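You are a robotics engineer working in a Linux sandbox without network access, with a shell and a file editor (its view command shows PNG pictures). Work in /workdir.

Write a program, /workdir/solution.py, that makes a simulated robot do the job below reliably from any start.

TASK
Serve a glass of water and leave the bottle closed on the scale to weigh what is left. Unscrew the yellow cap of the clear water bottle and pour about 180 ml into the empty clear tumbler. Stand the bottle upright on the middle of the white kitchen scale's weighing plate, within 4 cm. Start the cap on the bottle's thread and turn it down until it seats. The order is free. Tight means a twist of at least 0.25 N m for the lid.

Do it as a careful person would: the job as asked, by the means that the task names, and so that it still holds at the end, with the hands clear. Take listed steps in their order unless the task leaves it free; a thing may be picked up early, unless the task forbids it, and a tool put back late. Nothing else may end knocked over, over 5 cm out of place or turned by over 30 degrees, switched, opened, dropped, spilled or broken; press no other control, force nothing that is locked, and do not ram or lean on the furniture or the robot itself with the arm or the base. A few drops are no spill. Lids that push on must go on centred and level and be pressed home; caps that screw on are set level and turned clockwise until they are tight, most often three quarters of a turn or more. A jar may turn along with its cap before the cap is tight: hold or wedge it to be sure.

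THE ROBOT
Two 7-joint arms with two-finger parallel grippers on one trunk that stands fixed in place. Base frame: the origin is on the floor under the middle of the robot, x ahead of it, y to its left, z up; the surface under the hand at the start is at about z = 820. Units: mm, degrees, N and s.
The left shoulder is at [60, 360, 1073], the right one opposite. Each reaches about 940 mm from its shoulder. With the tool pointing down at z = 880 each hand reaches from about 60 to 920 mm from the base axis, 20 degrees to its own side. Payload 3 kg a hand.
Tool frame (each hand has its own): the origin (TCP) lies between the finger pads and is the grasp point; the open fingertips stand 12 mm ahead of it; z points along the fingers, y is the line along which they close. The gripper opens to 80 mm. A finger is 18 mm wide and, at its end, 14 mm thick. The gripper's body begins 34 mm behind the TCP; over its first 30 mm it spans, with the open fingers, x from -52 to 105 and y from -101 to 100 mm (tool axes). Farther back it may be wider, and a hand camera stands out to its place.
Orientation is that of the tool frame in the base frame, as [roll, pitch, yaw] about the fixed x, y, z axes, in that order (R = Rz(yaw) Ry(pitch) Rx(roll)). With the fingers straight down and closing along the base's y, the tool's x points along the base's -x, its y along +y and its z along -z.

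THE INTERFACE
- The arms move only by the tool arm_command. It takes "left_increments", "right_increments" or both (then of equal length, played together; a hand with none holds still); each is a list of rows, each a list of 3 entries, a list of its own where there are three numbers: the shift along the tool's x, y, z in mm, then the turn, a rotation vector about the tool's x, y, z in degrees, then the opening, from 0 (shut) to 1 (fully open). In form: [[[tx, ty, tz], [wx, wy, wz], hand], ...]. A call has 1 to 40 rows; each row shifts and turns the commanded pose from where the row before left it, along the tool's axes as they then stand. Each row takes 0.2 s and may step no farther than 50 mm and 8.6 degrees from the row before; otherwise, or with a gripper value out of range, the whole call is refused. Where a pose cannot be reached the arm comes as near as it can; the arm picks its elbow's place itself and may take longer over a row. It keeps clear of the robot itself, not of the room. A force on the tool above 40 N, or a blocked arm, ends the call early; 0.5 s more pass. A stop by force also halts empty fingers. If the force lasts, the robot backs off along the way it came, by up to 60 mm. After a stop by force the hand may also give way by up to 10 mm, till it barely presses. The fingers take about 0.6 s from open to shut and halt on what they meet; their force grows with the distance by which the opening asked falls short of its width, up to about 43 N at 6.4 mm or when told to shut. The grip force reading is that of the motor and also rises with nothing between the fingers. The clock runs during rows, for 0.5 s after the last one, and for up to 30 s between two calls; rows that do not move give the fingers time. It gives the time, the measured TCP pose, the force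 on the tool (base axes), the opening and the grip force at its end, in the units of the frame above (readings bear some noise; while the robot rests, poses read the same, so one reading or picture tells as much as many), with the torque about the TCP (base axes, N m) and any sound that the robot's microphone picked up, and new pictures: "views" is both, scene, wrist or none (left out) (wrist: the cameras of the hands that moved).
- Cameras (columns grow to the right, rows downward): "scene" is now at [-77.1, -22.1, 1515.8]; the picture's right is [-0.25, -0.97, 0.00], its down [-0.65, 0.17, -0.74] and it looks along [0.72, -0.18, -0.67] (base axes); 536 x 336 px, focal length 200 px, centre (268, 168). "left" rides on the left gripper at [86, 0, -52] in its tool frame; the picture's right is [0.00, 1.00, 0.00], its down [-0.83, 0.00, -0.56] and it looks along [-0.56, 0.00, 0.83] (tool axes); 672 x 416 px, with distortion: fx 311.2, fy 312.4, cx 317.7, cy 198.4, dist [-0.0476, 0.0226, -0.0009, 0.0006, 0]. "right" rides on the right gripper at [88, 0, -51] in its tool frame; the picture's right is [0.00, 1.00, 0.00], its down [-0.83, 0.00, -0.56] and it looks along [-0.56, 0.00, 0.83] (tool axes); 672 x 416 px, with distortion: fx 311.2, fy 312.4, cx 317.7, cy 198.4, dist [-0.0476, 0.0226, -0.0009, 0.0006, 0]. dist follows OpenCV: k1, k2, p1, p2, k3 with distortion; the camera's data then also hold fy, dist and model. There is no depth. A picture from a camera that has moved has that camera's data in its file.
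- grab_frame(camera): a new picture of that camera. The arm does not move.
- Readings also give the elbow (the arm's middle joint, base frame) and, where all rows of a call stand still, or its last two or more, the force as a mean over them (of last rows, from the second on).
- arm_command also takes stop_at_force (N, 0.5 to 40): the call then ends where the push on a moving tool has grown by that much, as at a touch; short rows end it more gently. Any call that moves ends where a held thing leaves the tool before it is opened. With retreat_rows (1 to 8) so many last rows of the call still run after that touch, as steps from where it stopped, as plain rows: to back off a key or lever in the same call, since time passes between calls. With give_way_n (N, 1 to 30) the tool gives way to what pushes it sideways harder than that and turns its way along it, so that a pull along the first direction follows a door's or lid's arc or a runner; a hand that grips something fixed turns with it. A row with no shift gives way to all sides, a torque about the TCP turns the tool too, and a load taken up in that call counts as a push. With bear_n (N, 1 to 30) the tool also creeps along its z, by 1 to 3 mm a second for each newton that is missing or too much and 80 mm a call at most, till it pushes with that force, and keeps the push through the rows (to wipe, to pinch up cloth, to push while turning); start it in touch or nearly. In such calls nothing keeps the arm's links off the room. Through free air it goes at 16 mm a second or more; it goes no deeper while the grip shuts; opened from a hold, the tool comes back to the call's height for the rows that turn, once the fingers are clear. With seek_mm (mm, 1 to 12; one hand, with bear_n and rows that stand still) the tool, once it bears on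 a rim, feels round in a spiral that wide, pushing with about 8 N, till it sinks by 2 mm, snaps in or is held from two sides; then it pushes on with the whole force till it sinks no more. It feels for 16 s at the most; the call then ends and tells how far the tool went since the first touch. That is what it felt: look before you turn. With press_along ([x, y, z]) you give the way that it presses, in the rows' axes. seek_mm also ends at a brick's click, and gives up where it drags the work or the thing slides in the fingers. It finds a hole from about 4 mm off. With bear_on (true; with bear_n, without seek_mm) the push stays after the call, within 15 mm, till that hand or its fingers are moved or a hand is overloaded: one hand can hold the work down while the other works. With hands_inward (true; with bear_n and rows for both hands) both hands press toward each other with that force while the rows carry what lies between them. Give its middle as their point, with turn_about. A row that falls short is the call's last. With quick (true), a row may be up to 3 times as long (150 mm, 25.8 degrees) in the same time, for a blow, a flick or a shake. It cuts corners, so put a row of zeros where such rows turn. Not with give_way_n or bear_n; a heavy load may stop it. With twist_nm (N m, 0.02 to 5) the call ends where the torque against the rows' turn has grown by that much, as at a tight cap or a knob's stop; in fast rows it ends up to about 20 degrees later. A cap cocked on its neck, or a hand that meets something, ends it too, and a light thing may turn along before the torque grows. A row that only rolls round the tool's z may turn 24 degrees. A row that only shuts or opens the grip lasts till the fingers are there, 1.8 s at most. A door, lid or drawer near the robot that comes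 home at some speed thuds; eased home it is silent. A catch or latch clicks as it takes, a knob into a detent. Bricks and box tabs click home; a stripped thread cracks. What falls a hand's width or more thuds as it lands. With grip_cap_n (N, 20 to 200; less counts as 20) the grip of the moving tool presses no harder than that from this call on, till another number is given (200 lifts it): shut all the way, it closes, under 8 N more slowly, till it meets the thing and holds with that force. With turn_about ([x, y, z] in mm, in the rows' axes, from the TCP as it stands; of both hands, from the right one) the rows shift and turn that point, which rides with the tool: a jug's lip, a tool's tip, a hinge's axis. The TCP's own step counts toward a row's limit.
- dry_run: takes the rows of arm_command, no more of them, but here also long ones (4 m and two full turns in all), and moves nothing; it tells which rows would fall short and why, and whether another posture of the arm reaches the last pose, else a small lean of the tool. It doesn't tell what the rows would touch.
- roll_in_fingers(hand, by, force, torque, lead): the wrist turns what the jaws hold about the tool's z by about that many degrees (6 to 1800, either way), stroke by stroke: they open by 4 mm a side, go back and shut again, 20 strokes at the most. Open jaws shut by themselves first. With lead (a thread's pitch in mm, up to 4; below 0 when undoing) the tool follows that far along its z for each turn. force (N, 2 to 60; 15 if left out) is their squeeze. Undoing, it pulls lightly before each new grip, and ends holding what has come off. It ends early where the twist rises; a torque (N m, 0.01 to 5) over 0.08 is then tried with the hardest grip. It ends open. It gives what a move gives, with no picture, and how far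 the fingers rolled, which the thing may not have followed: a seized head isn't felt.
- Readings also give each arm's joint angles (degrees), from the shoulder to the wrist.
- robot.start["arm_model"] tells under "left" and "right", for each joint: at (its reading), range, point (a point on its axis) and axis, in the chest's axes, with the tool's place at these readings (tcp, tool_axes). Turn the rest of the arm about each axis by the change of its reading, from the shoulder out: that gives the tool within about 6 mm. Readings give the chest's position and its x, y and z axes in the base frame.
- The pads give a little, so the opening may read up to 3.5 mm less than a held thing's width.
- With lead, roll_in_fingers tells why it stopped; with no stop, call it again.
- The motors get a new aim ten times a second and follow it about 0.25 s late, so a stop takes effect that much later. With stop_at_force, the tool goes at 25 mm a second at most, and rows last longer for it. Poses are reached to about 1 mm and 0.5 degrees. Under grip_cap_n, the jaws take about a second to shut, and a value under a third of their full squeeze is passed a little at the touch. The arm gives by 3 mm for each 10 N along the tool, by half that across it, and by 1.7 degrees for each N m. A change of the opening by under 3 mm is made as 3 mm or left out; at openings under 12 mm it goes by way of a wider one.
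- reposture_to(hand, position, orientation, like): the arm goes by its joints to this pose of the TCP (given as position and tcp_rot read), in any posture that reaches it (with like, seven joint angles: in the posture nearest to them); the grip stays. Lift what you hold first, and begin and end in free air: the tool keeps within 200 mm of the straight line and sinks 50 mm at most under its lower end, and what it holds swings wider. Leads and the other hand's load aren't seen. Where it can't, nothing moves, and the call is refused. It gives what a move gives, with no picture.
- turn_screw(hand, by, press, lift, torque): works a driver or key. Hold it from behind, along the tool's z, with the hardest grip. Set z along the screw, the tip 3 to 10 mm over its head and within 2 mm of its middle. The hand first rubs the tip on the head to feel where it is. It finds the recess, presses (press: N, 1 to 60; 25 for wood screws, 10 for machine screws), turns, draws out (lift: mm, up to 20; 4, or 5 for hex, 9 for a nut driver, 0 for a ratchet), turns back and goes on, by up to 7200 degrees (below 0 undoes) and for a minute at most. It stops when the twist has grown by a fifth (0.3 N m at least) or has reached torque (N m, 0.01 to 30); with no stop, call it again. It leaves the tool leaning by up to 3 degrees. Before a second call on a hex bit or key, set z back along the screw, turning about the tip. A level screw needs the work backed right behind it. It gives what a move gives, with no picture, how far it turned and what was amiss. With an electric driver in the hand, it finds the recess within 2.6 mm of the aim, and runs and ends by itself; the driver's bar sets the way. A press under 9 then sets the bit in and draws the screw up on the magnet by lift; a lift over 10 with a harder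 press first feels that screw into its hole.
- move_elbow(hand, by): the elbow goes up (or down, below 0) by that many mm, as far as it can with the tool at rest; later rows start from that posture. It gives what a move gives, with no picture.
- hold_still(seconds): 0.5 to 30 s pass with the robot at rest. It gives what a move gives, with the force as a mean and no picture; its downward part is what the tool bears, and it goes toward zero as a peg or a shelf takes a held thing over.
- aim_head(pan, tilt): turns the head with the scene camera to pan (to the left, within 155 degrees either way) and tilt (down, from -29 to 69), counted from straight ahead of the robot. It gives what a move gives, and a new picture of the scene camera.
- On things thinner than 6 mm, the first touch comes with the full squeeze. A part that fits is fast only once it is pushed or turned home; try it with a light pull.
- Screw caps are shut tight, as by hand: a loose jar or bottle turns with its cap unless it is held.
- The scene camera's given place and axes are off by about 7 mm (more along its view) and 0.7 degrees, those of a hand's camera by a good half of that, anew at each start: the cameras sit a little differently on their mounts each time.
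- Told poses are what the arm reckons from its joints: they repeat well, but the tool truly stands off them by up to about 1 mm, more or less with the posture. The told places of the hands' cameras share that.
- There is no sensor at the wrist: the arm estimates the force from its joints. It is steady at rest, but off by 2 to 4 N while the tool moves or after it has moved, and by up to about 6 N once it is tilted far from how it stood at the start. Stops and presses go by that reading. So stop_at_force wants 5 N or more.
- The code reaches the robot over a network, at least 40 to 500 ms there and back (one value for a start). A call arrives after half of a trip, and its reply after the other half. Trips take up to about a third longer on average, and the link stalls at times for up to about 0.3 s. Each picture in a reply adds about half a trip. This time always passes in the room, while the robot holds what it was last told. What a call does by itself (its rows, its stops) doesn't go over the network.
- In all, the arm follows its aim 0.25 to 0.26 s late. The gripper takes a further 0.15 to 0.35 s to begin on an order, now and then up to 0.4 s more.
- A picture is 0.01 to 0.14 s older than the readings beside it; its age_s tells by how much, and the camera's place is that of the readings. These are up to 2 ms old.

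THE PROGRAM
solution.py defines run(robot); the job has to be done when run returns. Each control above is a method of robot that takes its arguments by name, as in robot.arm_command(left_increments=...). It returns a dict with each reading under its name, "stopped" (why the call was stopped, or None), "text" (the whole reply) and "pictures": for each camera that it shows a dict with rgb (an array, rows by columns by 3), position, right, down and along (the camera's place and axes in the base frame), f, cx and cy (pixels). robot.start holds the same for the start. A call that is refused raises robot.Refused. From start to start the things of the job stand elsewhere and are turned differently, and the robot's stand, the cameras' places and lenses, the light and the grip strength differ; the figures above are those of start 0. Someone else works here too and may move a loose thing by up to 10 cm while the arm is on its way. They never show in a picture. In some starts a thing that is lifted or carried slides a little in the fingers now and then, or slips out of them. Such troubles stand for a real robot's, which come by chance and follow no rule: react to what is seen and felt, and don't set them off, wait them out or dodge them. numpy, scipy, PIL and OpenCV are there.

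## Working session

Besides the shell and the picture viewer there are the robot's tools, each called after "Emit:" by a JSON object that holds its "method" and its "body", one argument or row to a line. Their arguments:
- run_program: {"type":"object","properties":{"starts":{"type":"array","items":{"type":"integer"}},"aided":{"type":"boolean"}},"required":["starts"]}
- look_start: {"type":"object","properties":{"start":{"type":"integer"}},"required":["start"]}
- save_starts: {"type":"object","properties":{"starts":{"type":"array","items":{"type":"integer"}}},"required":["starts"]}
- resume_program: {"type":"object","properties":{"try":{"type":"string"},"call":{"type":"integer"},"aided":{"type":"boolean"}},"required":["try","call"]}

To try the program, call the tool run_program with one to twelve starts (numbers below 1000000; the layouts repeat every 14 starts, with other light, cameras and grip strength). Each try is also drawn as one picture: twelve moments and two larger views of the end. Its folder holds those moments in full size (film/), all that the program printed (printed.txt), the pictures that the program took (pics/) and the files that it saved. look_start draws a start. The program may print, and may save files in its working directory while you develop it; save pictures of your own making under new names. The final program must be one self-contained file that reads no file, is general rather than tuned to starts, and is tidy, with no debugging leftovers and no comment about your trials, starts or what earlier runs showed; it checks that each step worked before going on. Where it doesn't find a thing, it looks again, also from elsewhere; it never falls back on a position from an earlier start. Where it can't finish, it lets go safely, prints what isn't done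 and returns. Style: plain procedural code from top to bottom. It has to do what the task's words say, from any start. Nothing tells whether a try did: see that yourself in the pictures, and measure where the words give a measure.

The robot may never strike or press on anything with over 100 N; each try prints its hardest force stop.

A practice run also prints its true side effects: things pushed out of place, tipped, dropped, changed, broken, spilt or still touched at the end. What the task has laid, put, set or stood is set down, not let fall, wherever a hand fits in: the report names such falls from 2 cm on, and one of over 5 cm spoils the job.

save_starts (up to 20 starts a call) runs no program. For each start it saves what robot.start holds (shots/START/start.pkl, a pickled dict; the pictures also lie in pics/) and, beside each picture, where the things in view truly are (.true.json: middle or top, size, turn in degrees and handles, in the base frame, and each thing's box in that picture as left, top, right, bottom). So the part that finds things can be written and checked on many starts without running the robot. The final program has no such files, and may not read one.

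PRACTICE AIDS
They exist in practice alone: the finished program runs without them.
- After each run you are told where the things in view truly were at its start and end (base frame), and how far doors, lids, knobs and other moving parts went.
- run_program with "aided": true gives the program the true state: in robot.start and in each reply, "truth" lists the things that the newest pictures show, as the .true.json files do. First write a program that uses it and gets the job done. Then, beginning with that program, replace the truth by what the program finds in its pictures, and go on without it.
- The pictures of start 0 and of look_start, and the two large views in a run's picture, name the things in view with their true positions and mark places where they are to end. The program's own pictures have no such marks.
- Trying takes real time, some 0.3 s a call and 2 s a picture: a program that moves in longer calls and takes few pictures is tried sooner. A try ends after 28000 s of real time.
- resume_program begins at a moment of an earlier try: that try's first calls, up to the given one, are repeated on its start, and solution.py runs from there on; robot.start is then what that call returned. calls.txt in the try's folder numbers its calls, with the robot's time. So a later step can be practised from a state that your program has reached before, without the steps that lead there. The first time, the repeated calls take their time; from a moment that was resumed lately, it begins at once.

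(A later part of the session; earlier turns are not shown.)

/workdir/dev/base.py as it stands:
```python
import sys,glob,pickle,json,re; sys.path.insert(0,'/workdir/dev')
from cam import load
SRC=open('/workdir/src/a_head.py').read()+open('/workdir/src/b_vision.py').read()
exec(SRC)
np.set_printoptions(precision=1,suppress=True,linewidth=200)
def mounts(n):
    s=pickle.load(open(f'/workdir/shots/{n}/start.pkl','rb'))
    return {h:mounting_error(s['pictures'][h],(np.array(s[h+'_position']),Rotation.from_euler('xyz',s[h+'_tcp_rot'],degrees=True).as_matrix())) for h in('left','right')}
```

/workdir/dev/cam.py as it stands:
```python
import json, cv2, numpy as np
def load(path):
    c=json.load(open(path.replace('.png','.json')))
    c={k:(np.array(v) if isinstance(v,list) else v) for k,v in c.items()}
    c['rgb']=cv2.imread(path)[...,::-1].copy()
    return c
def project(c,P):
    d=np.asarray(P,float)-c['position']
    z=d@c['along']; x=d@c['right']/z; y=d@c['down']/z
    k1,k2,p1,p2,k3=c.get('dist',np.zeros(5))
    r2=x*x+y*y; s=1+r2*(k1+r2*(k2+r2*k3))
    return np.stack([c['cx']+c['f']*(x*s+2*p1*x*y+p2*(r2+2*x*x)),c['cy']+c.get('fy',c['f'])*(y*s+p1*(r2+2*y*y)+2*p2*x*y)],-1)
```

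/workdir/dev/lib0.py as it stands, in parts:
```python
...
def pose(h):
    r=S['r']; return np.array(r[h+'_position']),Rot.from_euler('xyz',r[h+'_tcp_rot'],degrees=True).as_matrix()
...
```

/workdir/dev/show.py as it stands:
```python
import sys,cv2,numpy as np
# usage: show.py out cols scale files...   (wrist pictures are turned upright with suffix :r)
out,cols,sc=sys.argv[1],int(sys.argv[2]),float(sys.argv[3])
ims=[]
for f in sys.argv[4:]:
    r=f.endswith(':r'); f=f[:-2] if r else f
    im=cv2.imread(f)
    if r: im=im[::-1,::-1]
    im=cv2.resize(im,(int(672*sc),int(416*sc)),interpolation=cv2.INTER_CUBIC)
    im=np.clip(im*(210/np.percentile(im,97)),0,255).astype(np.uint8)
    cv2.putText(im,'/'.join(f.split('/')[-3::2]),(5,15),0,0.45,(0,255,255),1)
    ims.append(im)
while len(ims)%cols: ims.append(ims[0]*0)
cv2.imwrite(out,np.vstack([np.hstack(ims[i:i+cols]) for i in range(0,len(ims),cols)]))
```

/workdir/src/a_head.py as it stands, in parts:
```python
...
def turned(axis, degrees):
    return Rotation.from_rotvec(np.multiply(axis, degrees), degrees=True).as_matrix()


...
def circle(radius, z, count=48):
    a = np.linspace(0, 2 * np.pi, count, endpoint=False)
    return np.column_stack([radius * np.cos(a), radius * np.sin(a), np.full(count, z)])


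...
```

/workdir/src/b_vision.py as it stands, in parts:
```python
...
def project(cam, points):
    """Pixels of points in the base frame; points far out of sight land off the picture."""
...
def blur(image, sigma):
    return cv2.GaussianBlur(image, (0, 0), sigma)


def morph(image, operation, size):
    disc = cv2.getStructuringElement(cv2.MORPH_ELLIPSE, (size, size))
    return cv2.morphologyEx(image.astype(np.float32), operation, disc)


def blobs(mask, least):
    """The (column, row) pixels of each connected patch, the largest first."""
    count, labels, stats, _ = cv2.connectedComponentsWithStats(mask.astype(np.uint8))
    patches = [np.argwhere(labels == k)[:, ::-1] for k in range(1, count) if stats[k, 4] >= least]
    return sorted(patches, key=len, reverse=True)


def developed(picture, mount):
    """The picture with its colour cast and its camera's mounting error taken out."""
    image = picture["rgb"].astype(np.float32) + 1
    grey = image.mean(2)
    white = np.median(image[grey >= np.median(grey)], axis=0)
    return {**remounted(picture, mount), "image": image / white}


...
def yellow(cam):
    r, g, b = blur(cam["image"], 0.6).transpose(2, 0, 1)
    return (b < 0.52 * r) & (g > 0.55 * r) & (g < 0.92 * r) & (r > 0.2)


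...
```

View /workdir/z.png

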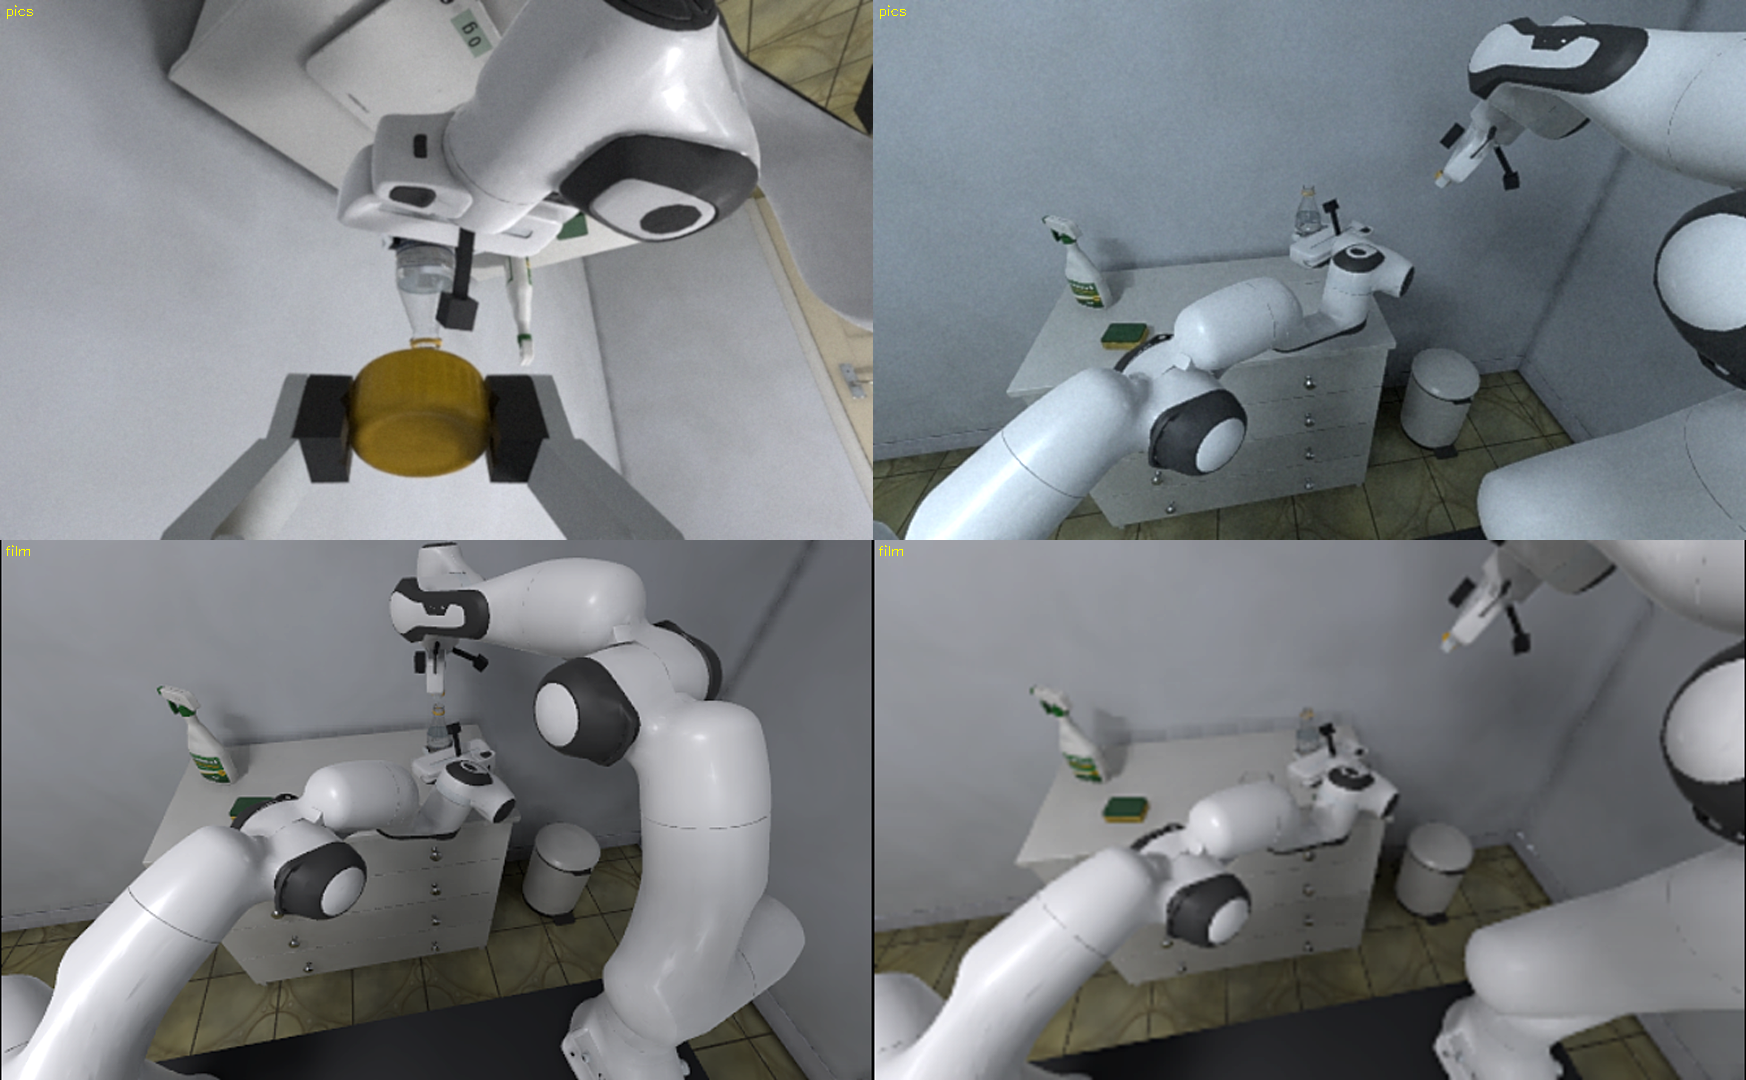

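```bash
cd /workdir; cat runs/011_start22/pics/094_right.json; ls runs/011_start22/pics | grep true | head -3; grep -n -A3 -E "grab_frame R" runs/011_start22/printed.txt | grep -E "grab|lid" | head -50; tail -42 runs/011_start22/printed.txt | cut -c1-200; cd runs/011_start22/pics; python /workdir/dev/show.py /workdir/z.png 3 0.9 ../../009_start22/pics/047_right.png ../../009_start22/pics/050_right.png 094_right.png 101_right.png 113_right.png 144_right.png 270_right.png 294_right.png 296_right.png
```

```text
{"position": [498.7, -228.8, 1231.7], "right": [-0.8246, 0.5656, 0.0007], "down": [0.4381, 0.6378, 0.6336], "along": [0.3579, 0.5228, -0.7737], "f": 311.2, "cx": 317.7, "cy": 198.4, "fy": 312.4, "dist": [-0.0476, 0.0226, -0.0009, 0.0006, 0], "model": "radial", "age_s": 0.051}60: 24 grab_frame R  
62-      TRUE lid [550.0, -155.0, 1183.0] 154.0 5
79: 30 grab_frame R  
80-      TRUE lid [502.0, -86.0, 1180.0] 166.0 5
84: 32 grab_frame R  
103: 39 grab_frame R  
105-      TRUE lid [643.0, -361.0, 1144.0] 172.0 17
158: 58 grab_frame R  
159-      TRUE lid [502.0, -90.0, 1176.0] 166.0 5
173: 64 grab_frame R  
174-      TRUE lid [514.0, -164.0, 1177.0] 158.0 5
178: 66 grab_frame R  
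179-      TRUE lid [515.0, -164.0, 1177.0] 158.0 5
198: 73 grab_frame R  
240: 92 grab_frame R  
245: 94 grab_frame R  
264:101 grab_frame R  
307:120 grab_frame R  
312:122 grab_frame R  
329:129 grab_frame R  
331-      TRUE lid [645.0, -361.0, 1143.0] 173.0 17
370:148 grab_frame R  
374:150 grab_frame R  
393:157 grab_frame R  
430:176 grab_frame R  
434:178 grab_frame R  
454:185 grab_frame R  
456-      TRUE lid [645.0, -362.0, 1142.0] 172.0 17
488:200 grab_frame R  
493:202 grab_frame R  
495-      TRUE lid [751.0, -180.0, 1086.0] -51.0 0
204 arm R 10 {'stop_at_force': 6} t428.1 w1277 p[749.6 -181.3 1067.2] e[-179.9 0.1 28.4] F[0.7 1.7 1.8] M[-0.11 0.09 0.19] g[58.5 30.1] q7 -188.7
      STOP stopped in row 4 (right hand): the force on the tool changed by as much as was asked; the commanded pose now lies on the row's line, as far along as t
      TRUE lid [753.0, -179.0, 1057.0] -50.0 1
   TOUCH 14.400000000000091
205 arm R 1  t429.2 w1278 p[749.5 -181.2 1067.1] e[-180.0 0.1 28.4] F[0.6 1.5 2.9] M[-0.11 0.12 0.18] g[58.5 30.1] q7 -188.7
      TRUE water bottle [749.0, -182.0, 944.0] 16.0 0
      TRUE lid [753.0, -179.0, 1057.0] -50.0 0
206 arm R 25 {'twist_nm': 0.5} t435.0 w1292 p[749.8 -181.0 1067.2] e[179.8 0.3 -171.7] F[0.8 3.2 4.3] M[-0.4 -0.06 0.13] g[58.5 30.1] q7 3.7
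      TRUE water bottle [749.0, -182.0, 945.0] 16.0 0
      TRUE lid [745.0, -181.0, 1057.0] 110.0 1
207 arm R 34 {'twist_nm': 0.55} t442.6 w1311 p[749.6 -181.5 1067.1] e[179.8 -0.1 88.5] F[1.7 1.1 6.1] M[-0.13 0.21 0.03] g[58.5 30.1] q7 99.0
      TRUE water bottle [749.0, -182.0, 944.0] 16.0 0
      TRUE lid [750.0, -177.0, 1057.0] 10.0 0
   SEAT 14.299999999999955
208 arm R 1  t444.5 w1314 p[749.4 -181.3 1067.1] e[179.9 0.0 88.1] F[0.4 2.2 0.3] M[-0.18 0.06 0.02] g[58.5 48.2] q7 99.4
      TRUE water bottle [749.0, -182.0, 945.0] 16.0 0
      TRUE lid [758.0, -176.0, 1049.0] -16.0 56
209 arm R 9  t447.1 w1319 p[749.3 -181.3 1064.3] e[180.0 -0.1 -91.0] F[0.5 0.2 -0.8] M[0.03 0.08 0.04] g[58.5 48.2] q7 -73.4
      TRUE lid [758.0, -176.0, 1049.0] -17.0 57
210 arm R 1  t449.4 w1322 p[749.3 -181.7 1065.3] e[-179.7 -0.1 -91.4] F[3.1 0.3 3.7] M[-0.01 -0.02 0.1] g[58.3 22.4] q7 -73.0
      TRUE water bottle [747.0, -183.0, 945.0] 17.0 3
      TRUE lid [757.0, -184.0, 1046.0] -51.0 67
211 arm R 40 {'twist_nm': 0.55} t458.2 w1338 p[748.9 -182.3 1065.6] e[-179.8 -0.2 148.3] F[0.5 -2.2 3.7] M[-0.17 0.14 0.11] g[58.3 23.3] q7 41.9
      TRUE water bottle [750.0, -180.0, 945.0] 18.0 1
      TRUE lid [744.0, -186.0, 1051.0] -75.0 47
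212 arm R 1  t460.4 w1341 p[748.4 -182.9 1066.2] e[-179.9 -0.2 148.5] F[1.5 2.0 0.6] M[-0.18 0.17 0.05] g[58.3 48.2] q7 41.7
      TRUE water bottle [749.0, -182.0, 945.0] 18.0 1
      TRUE lid [742.0, -190.0, 1050.0] -69.0 53
213 arm R 3  t461.8 w1343 p[748.9 -181.3 1108.9] e[-179.9 -0.2 148.5] F[-0.5 1.2 0.0] M[-0.13 -0.1 0.04] g[58.3 48.2] q7 42.2
      TRUE lid [743.0, -190.0, 1050.0] -69.0 53
214 arm R 7  t464.1 w1347 p[749.4 -181.6 1109.4] e[180.0 0.3 -71.1] F[1.5 1.7 0.5] M[-0.17 0.17 0.06] g[58.3 48.2] q7 -93.0
      TRUE lid [742.0, -190.0, 1050.0] -69.0 53
215 arm R 6  t466.1 w1350 p[642.5 -358.1 1154.4] e[-179.6 17.0 -108.4] F[1.3 1.9 1.1] M[-0.1 0.24 0.07] g[58.3 48.2] q7 -82.2
      TRUE lid [742.0, -190.0, 1050.0] -69.0 54
216 arm L 1  t467.5 w1352 p[744.5 -182.1 932.9] e[-90.5 -89.7 -84.7] F[1.1 1.6 -0.5] M[-0.34 0.29 -0.25] g[80.1 48.2] q7 -49.1
      TRUE water bottle [750.0, -182.0, 944.0] 18.0 0
      TRUE lid [719.0, -239.0, 955.0] 50.0 159
217 arm L 8  t470.0 w1354 p[567.5 -196.0 992.0] e[120.2 -89.8 64.6] F[-1.4 1.8 0.5] M[-0.37 0.38 -0.21] g[80.1 48.2] q7 -42.7
      TRUE lid [542.0, -253.0, 1015.0] 50.0 159
218 grab_frame L  
      TRUE lid [542.0, -253.0, 1015.0] 51.0 159
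   SEEN bottle None
```

View /workdir/z.png

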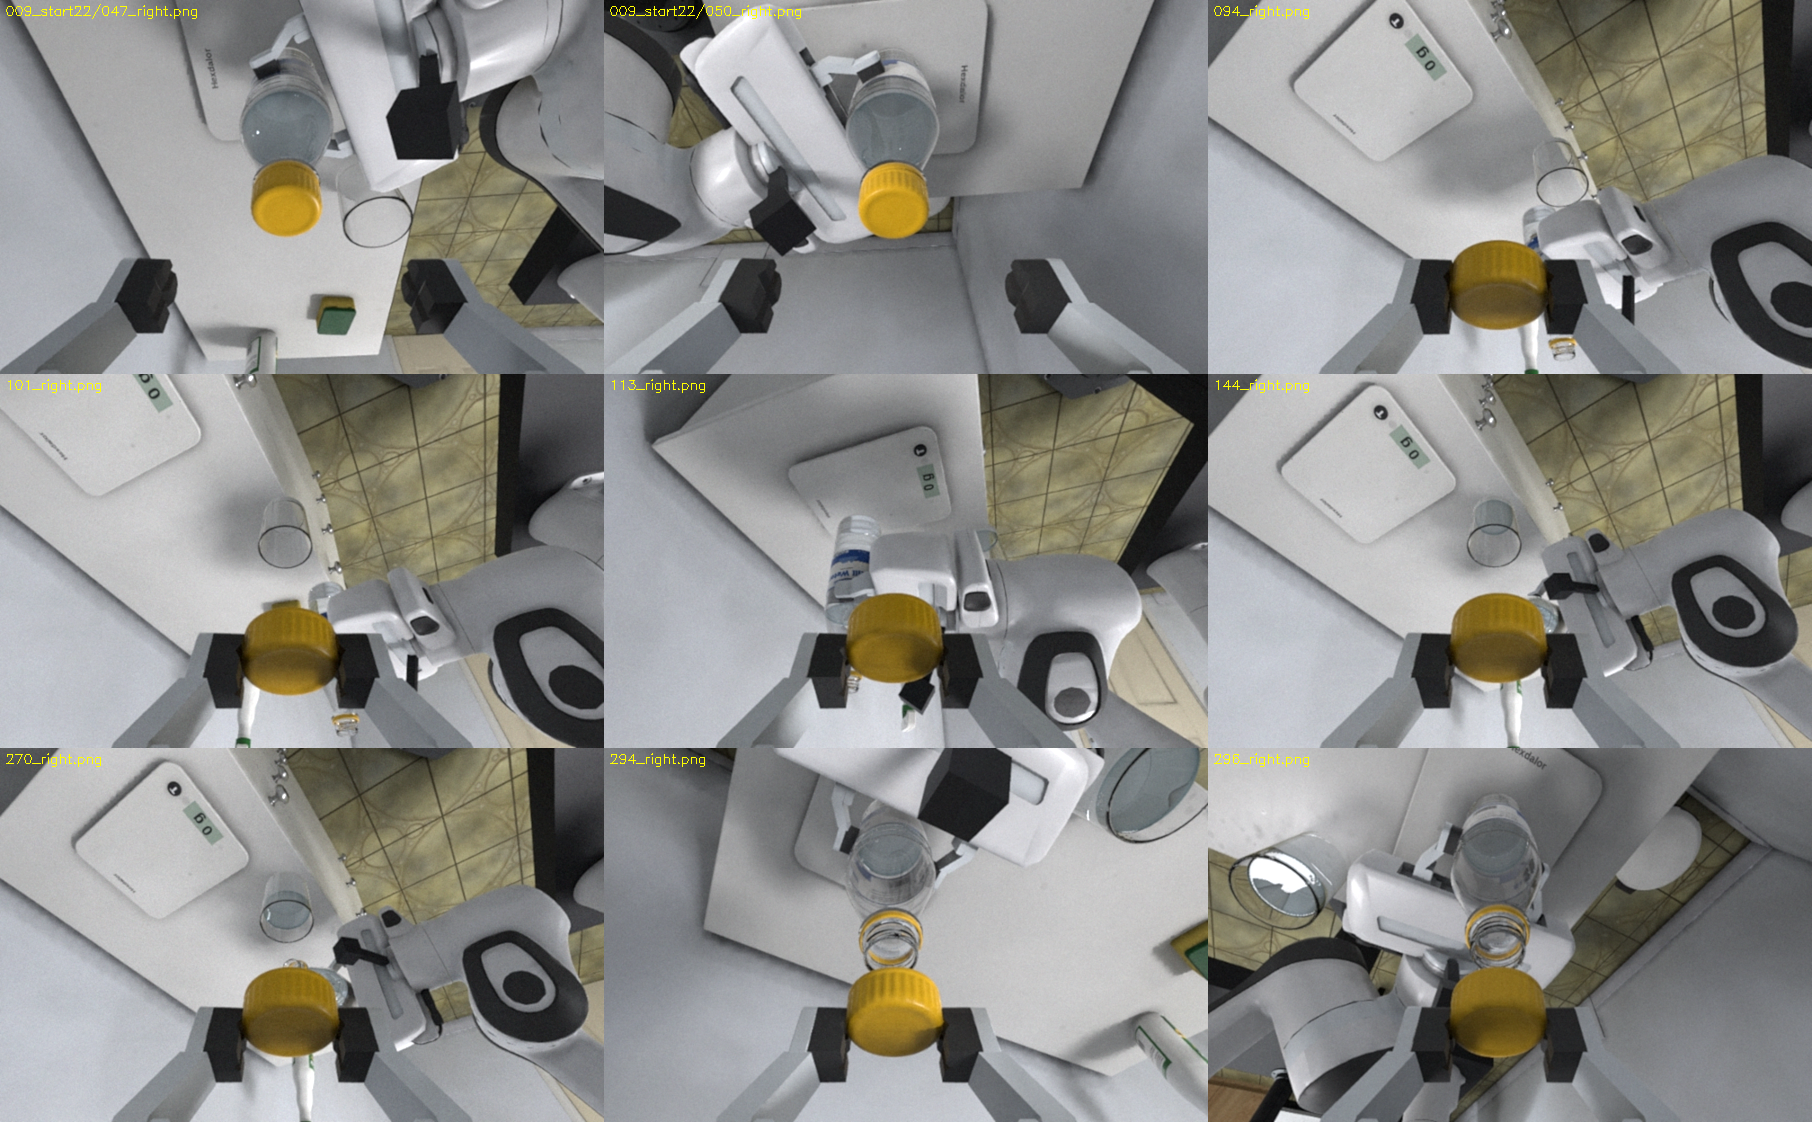

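```bash
cd /workdir; cat > dev/t14.py <<'EOF'
exec(open('/workdir/dev/base.py').read())
M=mounts(22)
LID=np.vstack([circle(15.5,11),circle(15.5,0),circle(14,-2)])
def toolpose(pic):
    # tool axes from the nominal camera
    C=np.column_stack([pic['right'],pic['down'],pic['along']])
    N=np.column_stack([[0,1,0],[-0.8290,0,-0.5592],[-0.5592,0,0.8290]])
    R=Rotation.from_matrix(C@N.T).as_matrix()
    return pic['position']-R@[88,0,-51],R
def fit(cam,pose,free):
    patch=blobs(morph(yellow(cam),cv2.MORPH_OPEN,9),3000)[0]
    a=np.radians(np.arange(0,360,10)); ways=np.array([np.cos(a),np.sin(a)])
    reach=(patch@ways).max(0)+0.3
    def res(d):
        P=LID@turned([0,1,0],d[3] if free else 0).T+d[:3]
        return (project(cam,pose[0]+P@pose[1].T)@ways).max(0)-reach
    f=least_squares(res,np.zeros(4),loss='soft_l1')
    return f.x,np.sqrt(np.mean(f.fun**2))
np.set_printoptions(precision=2)
for f in sorted(glob.glob('runs/012*/pics/*right.png'))[:3]+sorted(glob.glob('runs/011*/pics/*right.png')):
    pic=load(f); cam=developed(pic,M['right']); pose=toolpose(pic)
    print(f[-26:],*fit(cam,pose,0),*fit(cam,pose,1))
M=mounts(0)
for f in sorted(glob.glob('runs/007*/pics/*right.png'))[:3]+sorted(glob.glob('runs/005*/pics/*right.png'))[:3]:
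    pic=load(f); cam=developed(pic,M['right']); pose=toolpose(pic)
    try: print(f[-26:],*fit(cam,pose,0),*fit(cam,pose,1))
    except Exception as e: print(f,e)
EOF
python dev/t14.py
python - <<'EOF'
import json,glob,numpy as np
for n in range(14):
    T={}
    for f in glob.glob(f'/workdir/shots/{n}/pics/*.true.json'):
        t=json.load(open(f)); t=t.get('things',t) if isinstance(t,dict) else t
        for o in t: T[o['name']]=o.get('centre') or o.get('top') or o.get('middle')
    print(n,{k:T.get(k) for k in ('water bottle','tumbler','kitchen scale pan','sponge','spray bottle')})
EOF
```

```text
start22/pics/069_right.png [ 0.39 -0.39  2.88  0.  ] 1.2554820218593925 [ 0.83 -0.4   2.42  2.03] 1.1113811238709508
start22/pics/071_right.png [ 0.08 -0.29  3.01  0.  ] 1.3892059602764095 [ 0.68 -0.3   2.42  2.54] 1.1561186415879936
start22/pics/102_right.png [ 0.1  -0.31  2.99  0.  ] 1.410776505732986 [ 0.75 -0.32  2.35  2.67] 1.1726474317584528
start22/pics/094_right.png [ 0.01 -0.34  3.61  0.  ] 1.8329167370936685 [ 0.33 -0.33  3.29  1.3 ] 1.7759154904204009
start22/pics/101_right.png [ 1.89 -0.47  5.5   0.  ] 1.7164963627798753 [ 1.6  -0.44  6.41 -5.37] 1.3849693018772744
start22/pics/103_right.png [ 2.03 -0.44  5.43  0.  ] 1.6567235973550147 [ 1.81 -0.44  6.16 -4.45] 1.3937150246617742
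start22/pics/113_right.png [ 5.73 -0.38  6.97  0.  ] 0.9977537235919741 [ 5.78 -0.38  6.89  0.49] 0.9882483125198234
start22/pics/135_right.png [ 4.92 -0.26  8.01  0.  ] 0.6501171949460597 [ 5.14 -0.27  7.64  1.92] 0.5469583576709717
start22/pics/142_right.png [ 4.8  -0.21  8.18  0.  ] 0.5951593687139184 [ 4.98 -0.21  7.89  1.61] 0.5256259442468142
start22/pics/144_right.png [ 4.85 -0.22  8.13  0.  ] 0.6124607837422248 [ 5.05 -0.23  7.81  1.72] 0.5300216526352906
start22/pics/153_right.png [ 5.59 -0.33  7.24  0.  ] 0.7019636385516556 [ 5.66 -0.33  7.12  0.94] 0.6825934991359762
start22/pics/174_right.png [ 4.77 -0.21  8.18  0.  ] 0.6184164716794582 [ 4.95 -0.22  7.86  1.75] 0.52833742036368
start22/pics/176_right.png [ 4.9  -0.2   8.13  0.  ] 0.5635706799435839 [ 5.02 -0.21  7.91  1.17] 0.5234159919096334
start22/pics/185_right.png [ 5.6  -0.32  7.23  0.  ] 0.7176751730721179 [ 5.68 -0.32  7.1   0.92] 0.7019354692310044
start22/pics/206_right.png [ 4.83 -0.22  8.14  0.  ] 0.627983202202565 [ 5.01 -0.22  7.82  1.77] 0.5344267453939857
start22/pics/208_right.png [ 4.92 -0.22  8.11  0.  ] 0.5845926922874873 [ 5.05 -0.22  7.87  1.31] 0.5319345944581736
start22/pics/216_right.png [ 5.48 -0.3   7.38  0.  ] 0.6487738424252074 [ 5.54 -0.3   7.27  0.84] 0.6379320636768508
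start22/pics/237_right.png [ 4.76 -0.19  8.19  0.  ] 0.6398151015770066 [ 4.94 -0.2   7.89  1.67] 0.5706763837044657
start22/pics/239_right.png [ 4.94 -0.2   8.12  0.  ] 0.5875947667801101 [ 5.02 -0.2   7.98  0.76] 0.5681824765210189
start22/pics/247_right.png [ 5.54 -0.3   7.29  0.  ] 0.7154455280976452 [ 5.58 -0.3   7.2   0.76] 0.7103094887331666
start22/pics/268_right.png [ 4.8  -0.21  8.18  0.  ] 0.6054303256542964 [ 4.98 -0.21  7.89  1.59] 0.5409410281339534
start22/pics/270_right.png [ 4.98 -0.22  8.12  0.  ] 0.5957983607503478 [ 5.04 -0.22  8.02  0.6 ] 0.5842793213871141
start22/pics/278_right.png [ 5.51 -0.3   7.34  0.  ] 0.7300492147356263 [ 5.57 -0.3   7.23  0.76] 0.7203702498123078
start22/pics/294_right.png [ 5.28 -0.28  7.92  0.  ] 1.0368116933733555 [ 5.72 -0.26  7.27  3.19] 0.8210904465451555
start22/pics/296_right.png [ 6.03 -0.44  6.83  0.  ] 0.8161698310270421 [ 5.96 -0.42  6.94 -0.54] 0.8186362152486582
_start0/pics/117_right.png [ 0.06 -0.52  1.65  0.  ] 1.2811339587816473 [ 0.27 -0.53  1.42  1.05] 1.2144199199215
_start0/pics/119_right.png [ 1.18 -0.53  0.7   0.  ] 0.813936936908749 [ 1.18 -0.53  0.7  -0.01] 0.8139010934520852
_start0/pics/122_right.png [ 1.89 -0.74  0.16  0.  ] 0.95881370481013 [ 1.9  -0.75  0.15  0.05] 0.9593818933567363
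_start0/pics/118_right.png [ 0.39 -0.48  1.29  0.  ] 1.2835217868297406 [ 0.46 -0.49  1.22  0.35] 1.2663899166401773
_start0/pics/121_right.png [ 1.3  -0.55  0.59  0.  ] 0.9210366533772838 [ 1.35 -0.56  0.54  0.34] 0.9219940393915405
_start0/pics/124_right.png [ 1.52 -0.7   0.41  0.  ] 1.061341398463336 [ 1.6  -0.72  0.31  0.56] 1.0500181664600436
0 {'water bottle': [799.0, 206.0, 926.0], 'tumbler': [826.0, 82.0, 866.0], 'kitchen scale pan': [747.0, -180.0, 838.0], 'sponge': [679.0, 320.0, 836.0], 'spray bottle': None}
1 {'water bottle': [821.0, 265.0, 926.0], 'tumbler': [885.0, 2.0, 866.0], 'kitchen scale pan': [747.0, -230.0, 838.0], 'sponge': [679.0, 270.0, 836.0], 'spray bottle': [849.0, 390.0, 955.0]}
2 {'water bottle': [756.0, 176.0, 926.0], 'tumbler': [798.0, 52.0, 866.0], 'kitchen scale pan': [747.0, -180.0, 838.0], 'sponge': [679.0, 320.0, 836.0], 'spray bottle': None}
3 {'water bottle': [749.0, 194.0, 926.0], 'tumbler': [804.0, -12.0, 866.0], 'kitchen scale pan': [747.0, -180.0, 838.0], 'sponge': [679.0, 320.0, 836.0], 'spray bottle': None}
4 {'water bottle': [716.0, 173.0, 926.0], 'tumbler': [735.0, 40.0, 866.0], 'kitchen scale pan': [747.0, -180.0, 838.0], 'sponge': None, 'spray bottle': None}
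5 {'water bottle': [706.0, 152.0, 926.0], 'tumbler': [837.0, 129.0, 866.0], 'kitchen scale pan': [747.0, -130.0, 838.0], 'sponge': [679.0, 370.0, 836.0], 'spray bottle': [849.0, 490.0, 955.0]}
6 {'water bottle': [654.0, 185.0, 926.0], 'tumbler': [786.0, 119.0, 866.0], 'kitchen scale pan': [747.0, -180.0, 838.0], 'sponge': [679.0, 320.0, 836.0], 'spray bottle': [849.0, 440.0, 955.0]}
7 {'water bottle': [808.0, 229.0, 926.0], 'tumbler': [942.0, 31.0, 866.0], 'kitchen scale pan': [747.0, -180.0, 838.0], 'sponge': [679.0, 320.0, 836.0], 'spray bottle': None}
8 {'water bottle': [789.0, 122.0, 926.0], 'tumbler': [648.0, -13.0, 866.0], 'kitchen scale pan': [747.0, -180.0, 838.0], 'sponge': [679.0, 320.0, 836.0], 'spray bottle': [849.0, 440.0, 955.0]}
9 {'water bottle': [826.0, 205.0, 926.0], 'tumbler': [781.0, 84.0, 866.0], 'kitchen scale pan': [747.0, -180.0, 838.0], 'sponge': [679.0, 320.0, 836.0], 'spray bottle': None}
10 {'water bottle': [761.0, 98.0, 926.0], 'tumbler': [826.0, -34.0, 866.0], 'kitchen scale pan': [747.0, -180.0, 838.0], 'sponge': [679.0, 320.0, 836.0], 'spray bottle': None}
11 {'water bottle': [678.0, 178.0, 926.0], 'tumbler': [865.0, 21.0, 866.0], 'kitchen scale pan': [747.0, -130.0, 838.0], 'sponge': None, 'spray bottle': None}
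12 {'water bottle': [767.0, 211.0, 926.0], 'tumbler': [607.0, 199.0, 866.0], 'kitchen scale pan': [747.0, -180.0, 838.0], 'sponge': None, 'spray bottle': None}
13 {'water bottle': [770.0, 82.0, 926.0], 'tumbler': [823.0, 190.0, 866.0], 'kitchen scale pan': [747.0, -230.0, 838.0], 'sponge': [679.0, 270.0, 836.0], 'spray bottle': [849.0, 390.0, 955.0]}
```

```bash
cd /workdir; python - <<'EOF'
s=open('dev/t14.py').read()
s=s.replace("""    patch=blobs(morph(yellow(cam),cv2.MORPH_OPEN,9),3000)[0]""","""    r,g,b=blur(cam['image'],0.8).transpose(2,0,1)
    tint=r-b
    mask=(tint>0.45*morph(tint,cv2.MORPH_DILATE,7))&(morph(b<0.5*r,cv2.MORPH_DILATE,3)>0)&(tint>0.04)
    mask=morph(morph(mask,cv2.MORPH_CLOSE,5),cv2.MORPH_OPEN,21)
    patch=blobs(mask,3000)[0]
    if not free:
        im=cam['rgb'].copy(); e=mask.astype(np.uint8); im[(e-cv2.erode(e,np.ones((3,3))))>0]=[255,0,0]; IM.append(cv2.resize(im[220:360,245:395,::-1],None,fx=2,fy=2))""")
s=s.replace("def fit(","IM=[]\ndef fit(")
s+="""
IM=IM[:4]+IM[4:25:3]+IM[-8:]
IM=(IM+[IM[0]*0]*6)[:len(IM)+(-len(IM))%6]
cv2.imwrite('z.png',np.vstack([np.hstack(IM[i:i+6]) for i in range(0,len(IM),6)]))
"""
open('dev/t14.py','w').write(s)
EOF
python dev/t14.py
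```

```text
start22/pics/069_right.png [ 1.9  -0.2   1.75  0.  ] 1.609269320551664 [ 2.66 -0.15  0.94  3.49] 1.2867994897632122
start22/pics/071_right.png [ 2.06 -0.07  1.5   0.  ] 2.0242662923112453 [ 3.43 -0.03  0.2   5.27] 1.4292545514173043
start22/pics/102_right.png [ 2.1  -0.03  1.44  0.  ] 1.8367176341723763 [3.41 0.01 0.18 5.21] 1.253579719880006
start22/pics/094_right.png [ 1.31 -0.67  2.67  0.  ] 1.5496532822327918 [ 1.73 -0.64  2.23  1.79] 1.4821323975578637
start22/pics/101_right.png [ 3.54 -0.33  4.22  0.  ] 1.6382745178494953 [ 3.47 -0.34  4.43 -1.27] 1.6016684743367444
start22/pics/103_right.png [ 3.46 -0.33  4.25  0.  ] 1.6447062125462015 [ 3.41 -0.34  4.46 -1.3 ] 1.6029579272753758
start22/pics/113_right.png [ 6.08 -0.28  6.87  0.  ] 0.6564809637066144 [ 6.15 -0.28  6.77  0.57] 0.6519221523054227
start22/pics/135_right.png [ 5.9  -0.22  7.13  0.  ] 0.5308390019366712 [ 6.07 -0.22  6.85  1.47] 0.4572054261733976
start22/pics/142_right.png [ 5.91 -0.23  7.14  0.  ] 0.9078322456824615 [ 6.24 -0.24  6.66  2.17] 0.7805196294642444
start22/pics/144_right.png [ 5.83 -0.26  7.24  0.  ] 0.8117369296216287 [ 6.07 -0.28  6.87  1.76] 0.715013122313989
start22/pics/153_right.png [ 6.02 -0.22  7.01  0.  ] 0.5822061377447573 [ 6.1  -0.22  6.88  0.7 ] 0.5764882203636469
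start22/pics/174_right.png [ 5.85 -0.24  7.2   0.  ] 0.8837286856713781 [ 6.14 -0.26  6.77  2.  ] 0.7752995236563816
start22/pics/176_right.png [ 5.94 -0.28  7.18  0.  ] 0.6213018213436349 [ 6.12 -0.29  6.9   1.4 ] 0.5642635514175401
start22/pics/185_right.png [ 6.14 -0.22  6.91  0.  ] 0.5071345306531679 [ 6.22 -0.22  6.77  0.73] 0.4941480000190479
start22/pics/206_right.png [ 5.81 -0.24  7.23  0.  ] 0.7321299578899958 [ 6.04 -0.25  6.88  1.73] 0.6424153599636763
start22/pics/208_right.png [ 6.13 -0.28  7.    0.  ] 0.9609361833093935 [ 6.42 -0.29  6.55  2.01] 0.8498451317589215
start22/pics/216_right.png [ 6.07 -0.24  6.97  0.  ] 0.5044914521718415 [ 6.15 -0.25  6.84  0.72] 0.4930039668718399
start22/pics/237_right.png [ 5.84 -0.23  7.2   0.  ] 0.6659928237422593 [ 6.07 -0.23  6.84  1.78] 0.5665787221107818
start22/pics/239_right.png [ 6.05 -0.3   7.1   0.  ] 0.7833141033837459 [ 6.26 -0.31  6.77  1.58] 0.7121434583746143
start22/pics/247_right.png [ 6.04 -0.26  7.01  0.  ] 0.501888934194576 [ 6.07 -0.26  6.95  0.34] 0.49974781801318785
start22/pics/268_right.png [ 5.79 -0.25  7.28  0.  ] 0.6399668618952815 [ 5.98 -0.26  6.97  1.6 ] 0.5625930767069317
start22/pics/270_right.png [ 5.97 -0.27  7.14  0.  ] 0.791191115110497 [ 6.2  -0.28  6.79  1.59] 0.7093870836894184
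start22/pics/278_right.png [ 6.14 -0.17  6.87  0.  ] 0.687446353401314 [ 6.29 -0.16  6.64  1.23] 0.6493308426051632
start22/pics/294_right.png [ 5.94 -0.29  7.49  0.  ] 0.7653597079022013 [ 5.95 -0.29  7.47  0.1 ] 0.7674193822262868
start22/pics/296_right.png [ 6.77 -0.64  6.31  0.  ] 0.6737273612400876 [ 6.92 -0.65  6.08  1.08] 0.6349500944810417
_start0/pics/117_right.png [ 1.51 -0.44  0.53  0.  ] 1.7922481003736177 [ 2.62 -0.41 -0.55  4.11] 1.3255677278163103
_start0/pics/119_right.png [ 2.05 -0.76  0.12  0.  ] 0.6778231621835479 [ 2.21 -0.79 -0.08  1.07] 0.632675436781878
_start0/pics/122_right.png [ 2.64 -0.88 -0.18  0.  ] 1.2285165146774917 [ 2.87 -0.9  -0.53  1.99] 1.094468268232041
_start0/pics/118_right.png [ 1.81 -0.39  0.24  0.  ] 1.636585245123452 [ 2.55 -0.45 -0.51  3.18] 1.377688179509558
_start0/pics/121_right.png [ 2.1  -0.67  0.1   0.  ] 1.187399779805107 [ 2.26 -0.69 -0.09  0.97] 1.1329667069821496
_start0/pics/124_right.png [ 1.92 -0.75  0.11  0.  ] 1.2722181890886375 [ 2.27 -0.79 -0.28  1.93] 1.132366108708469
```

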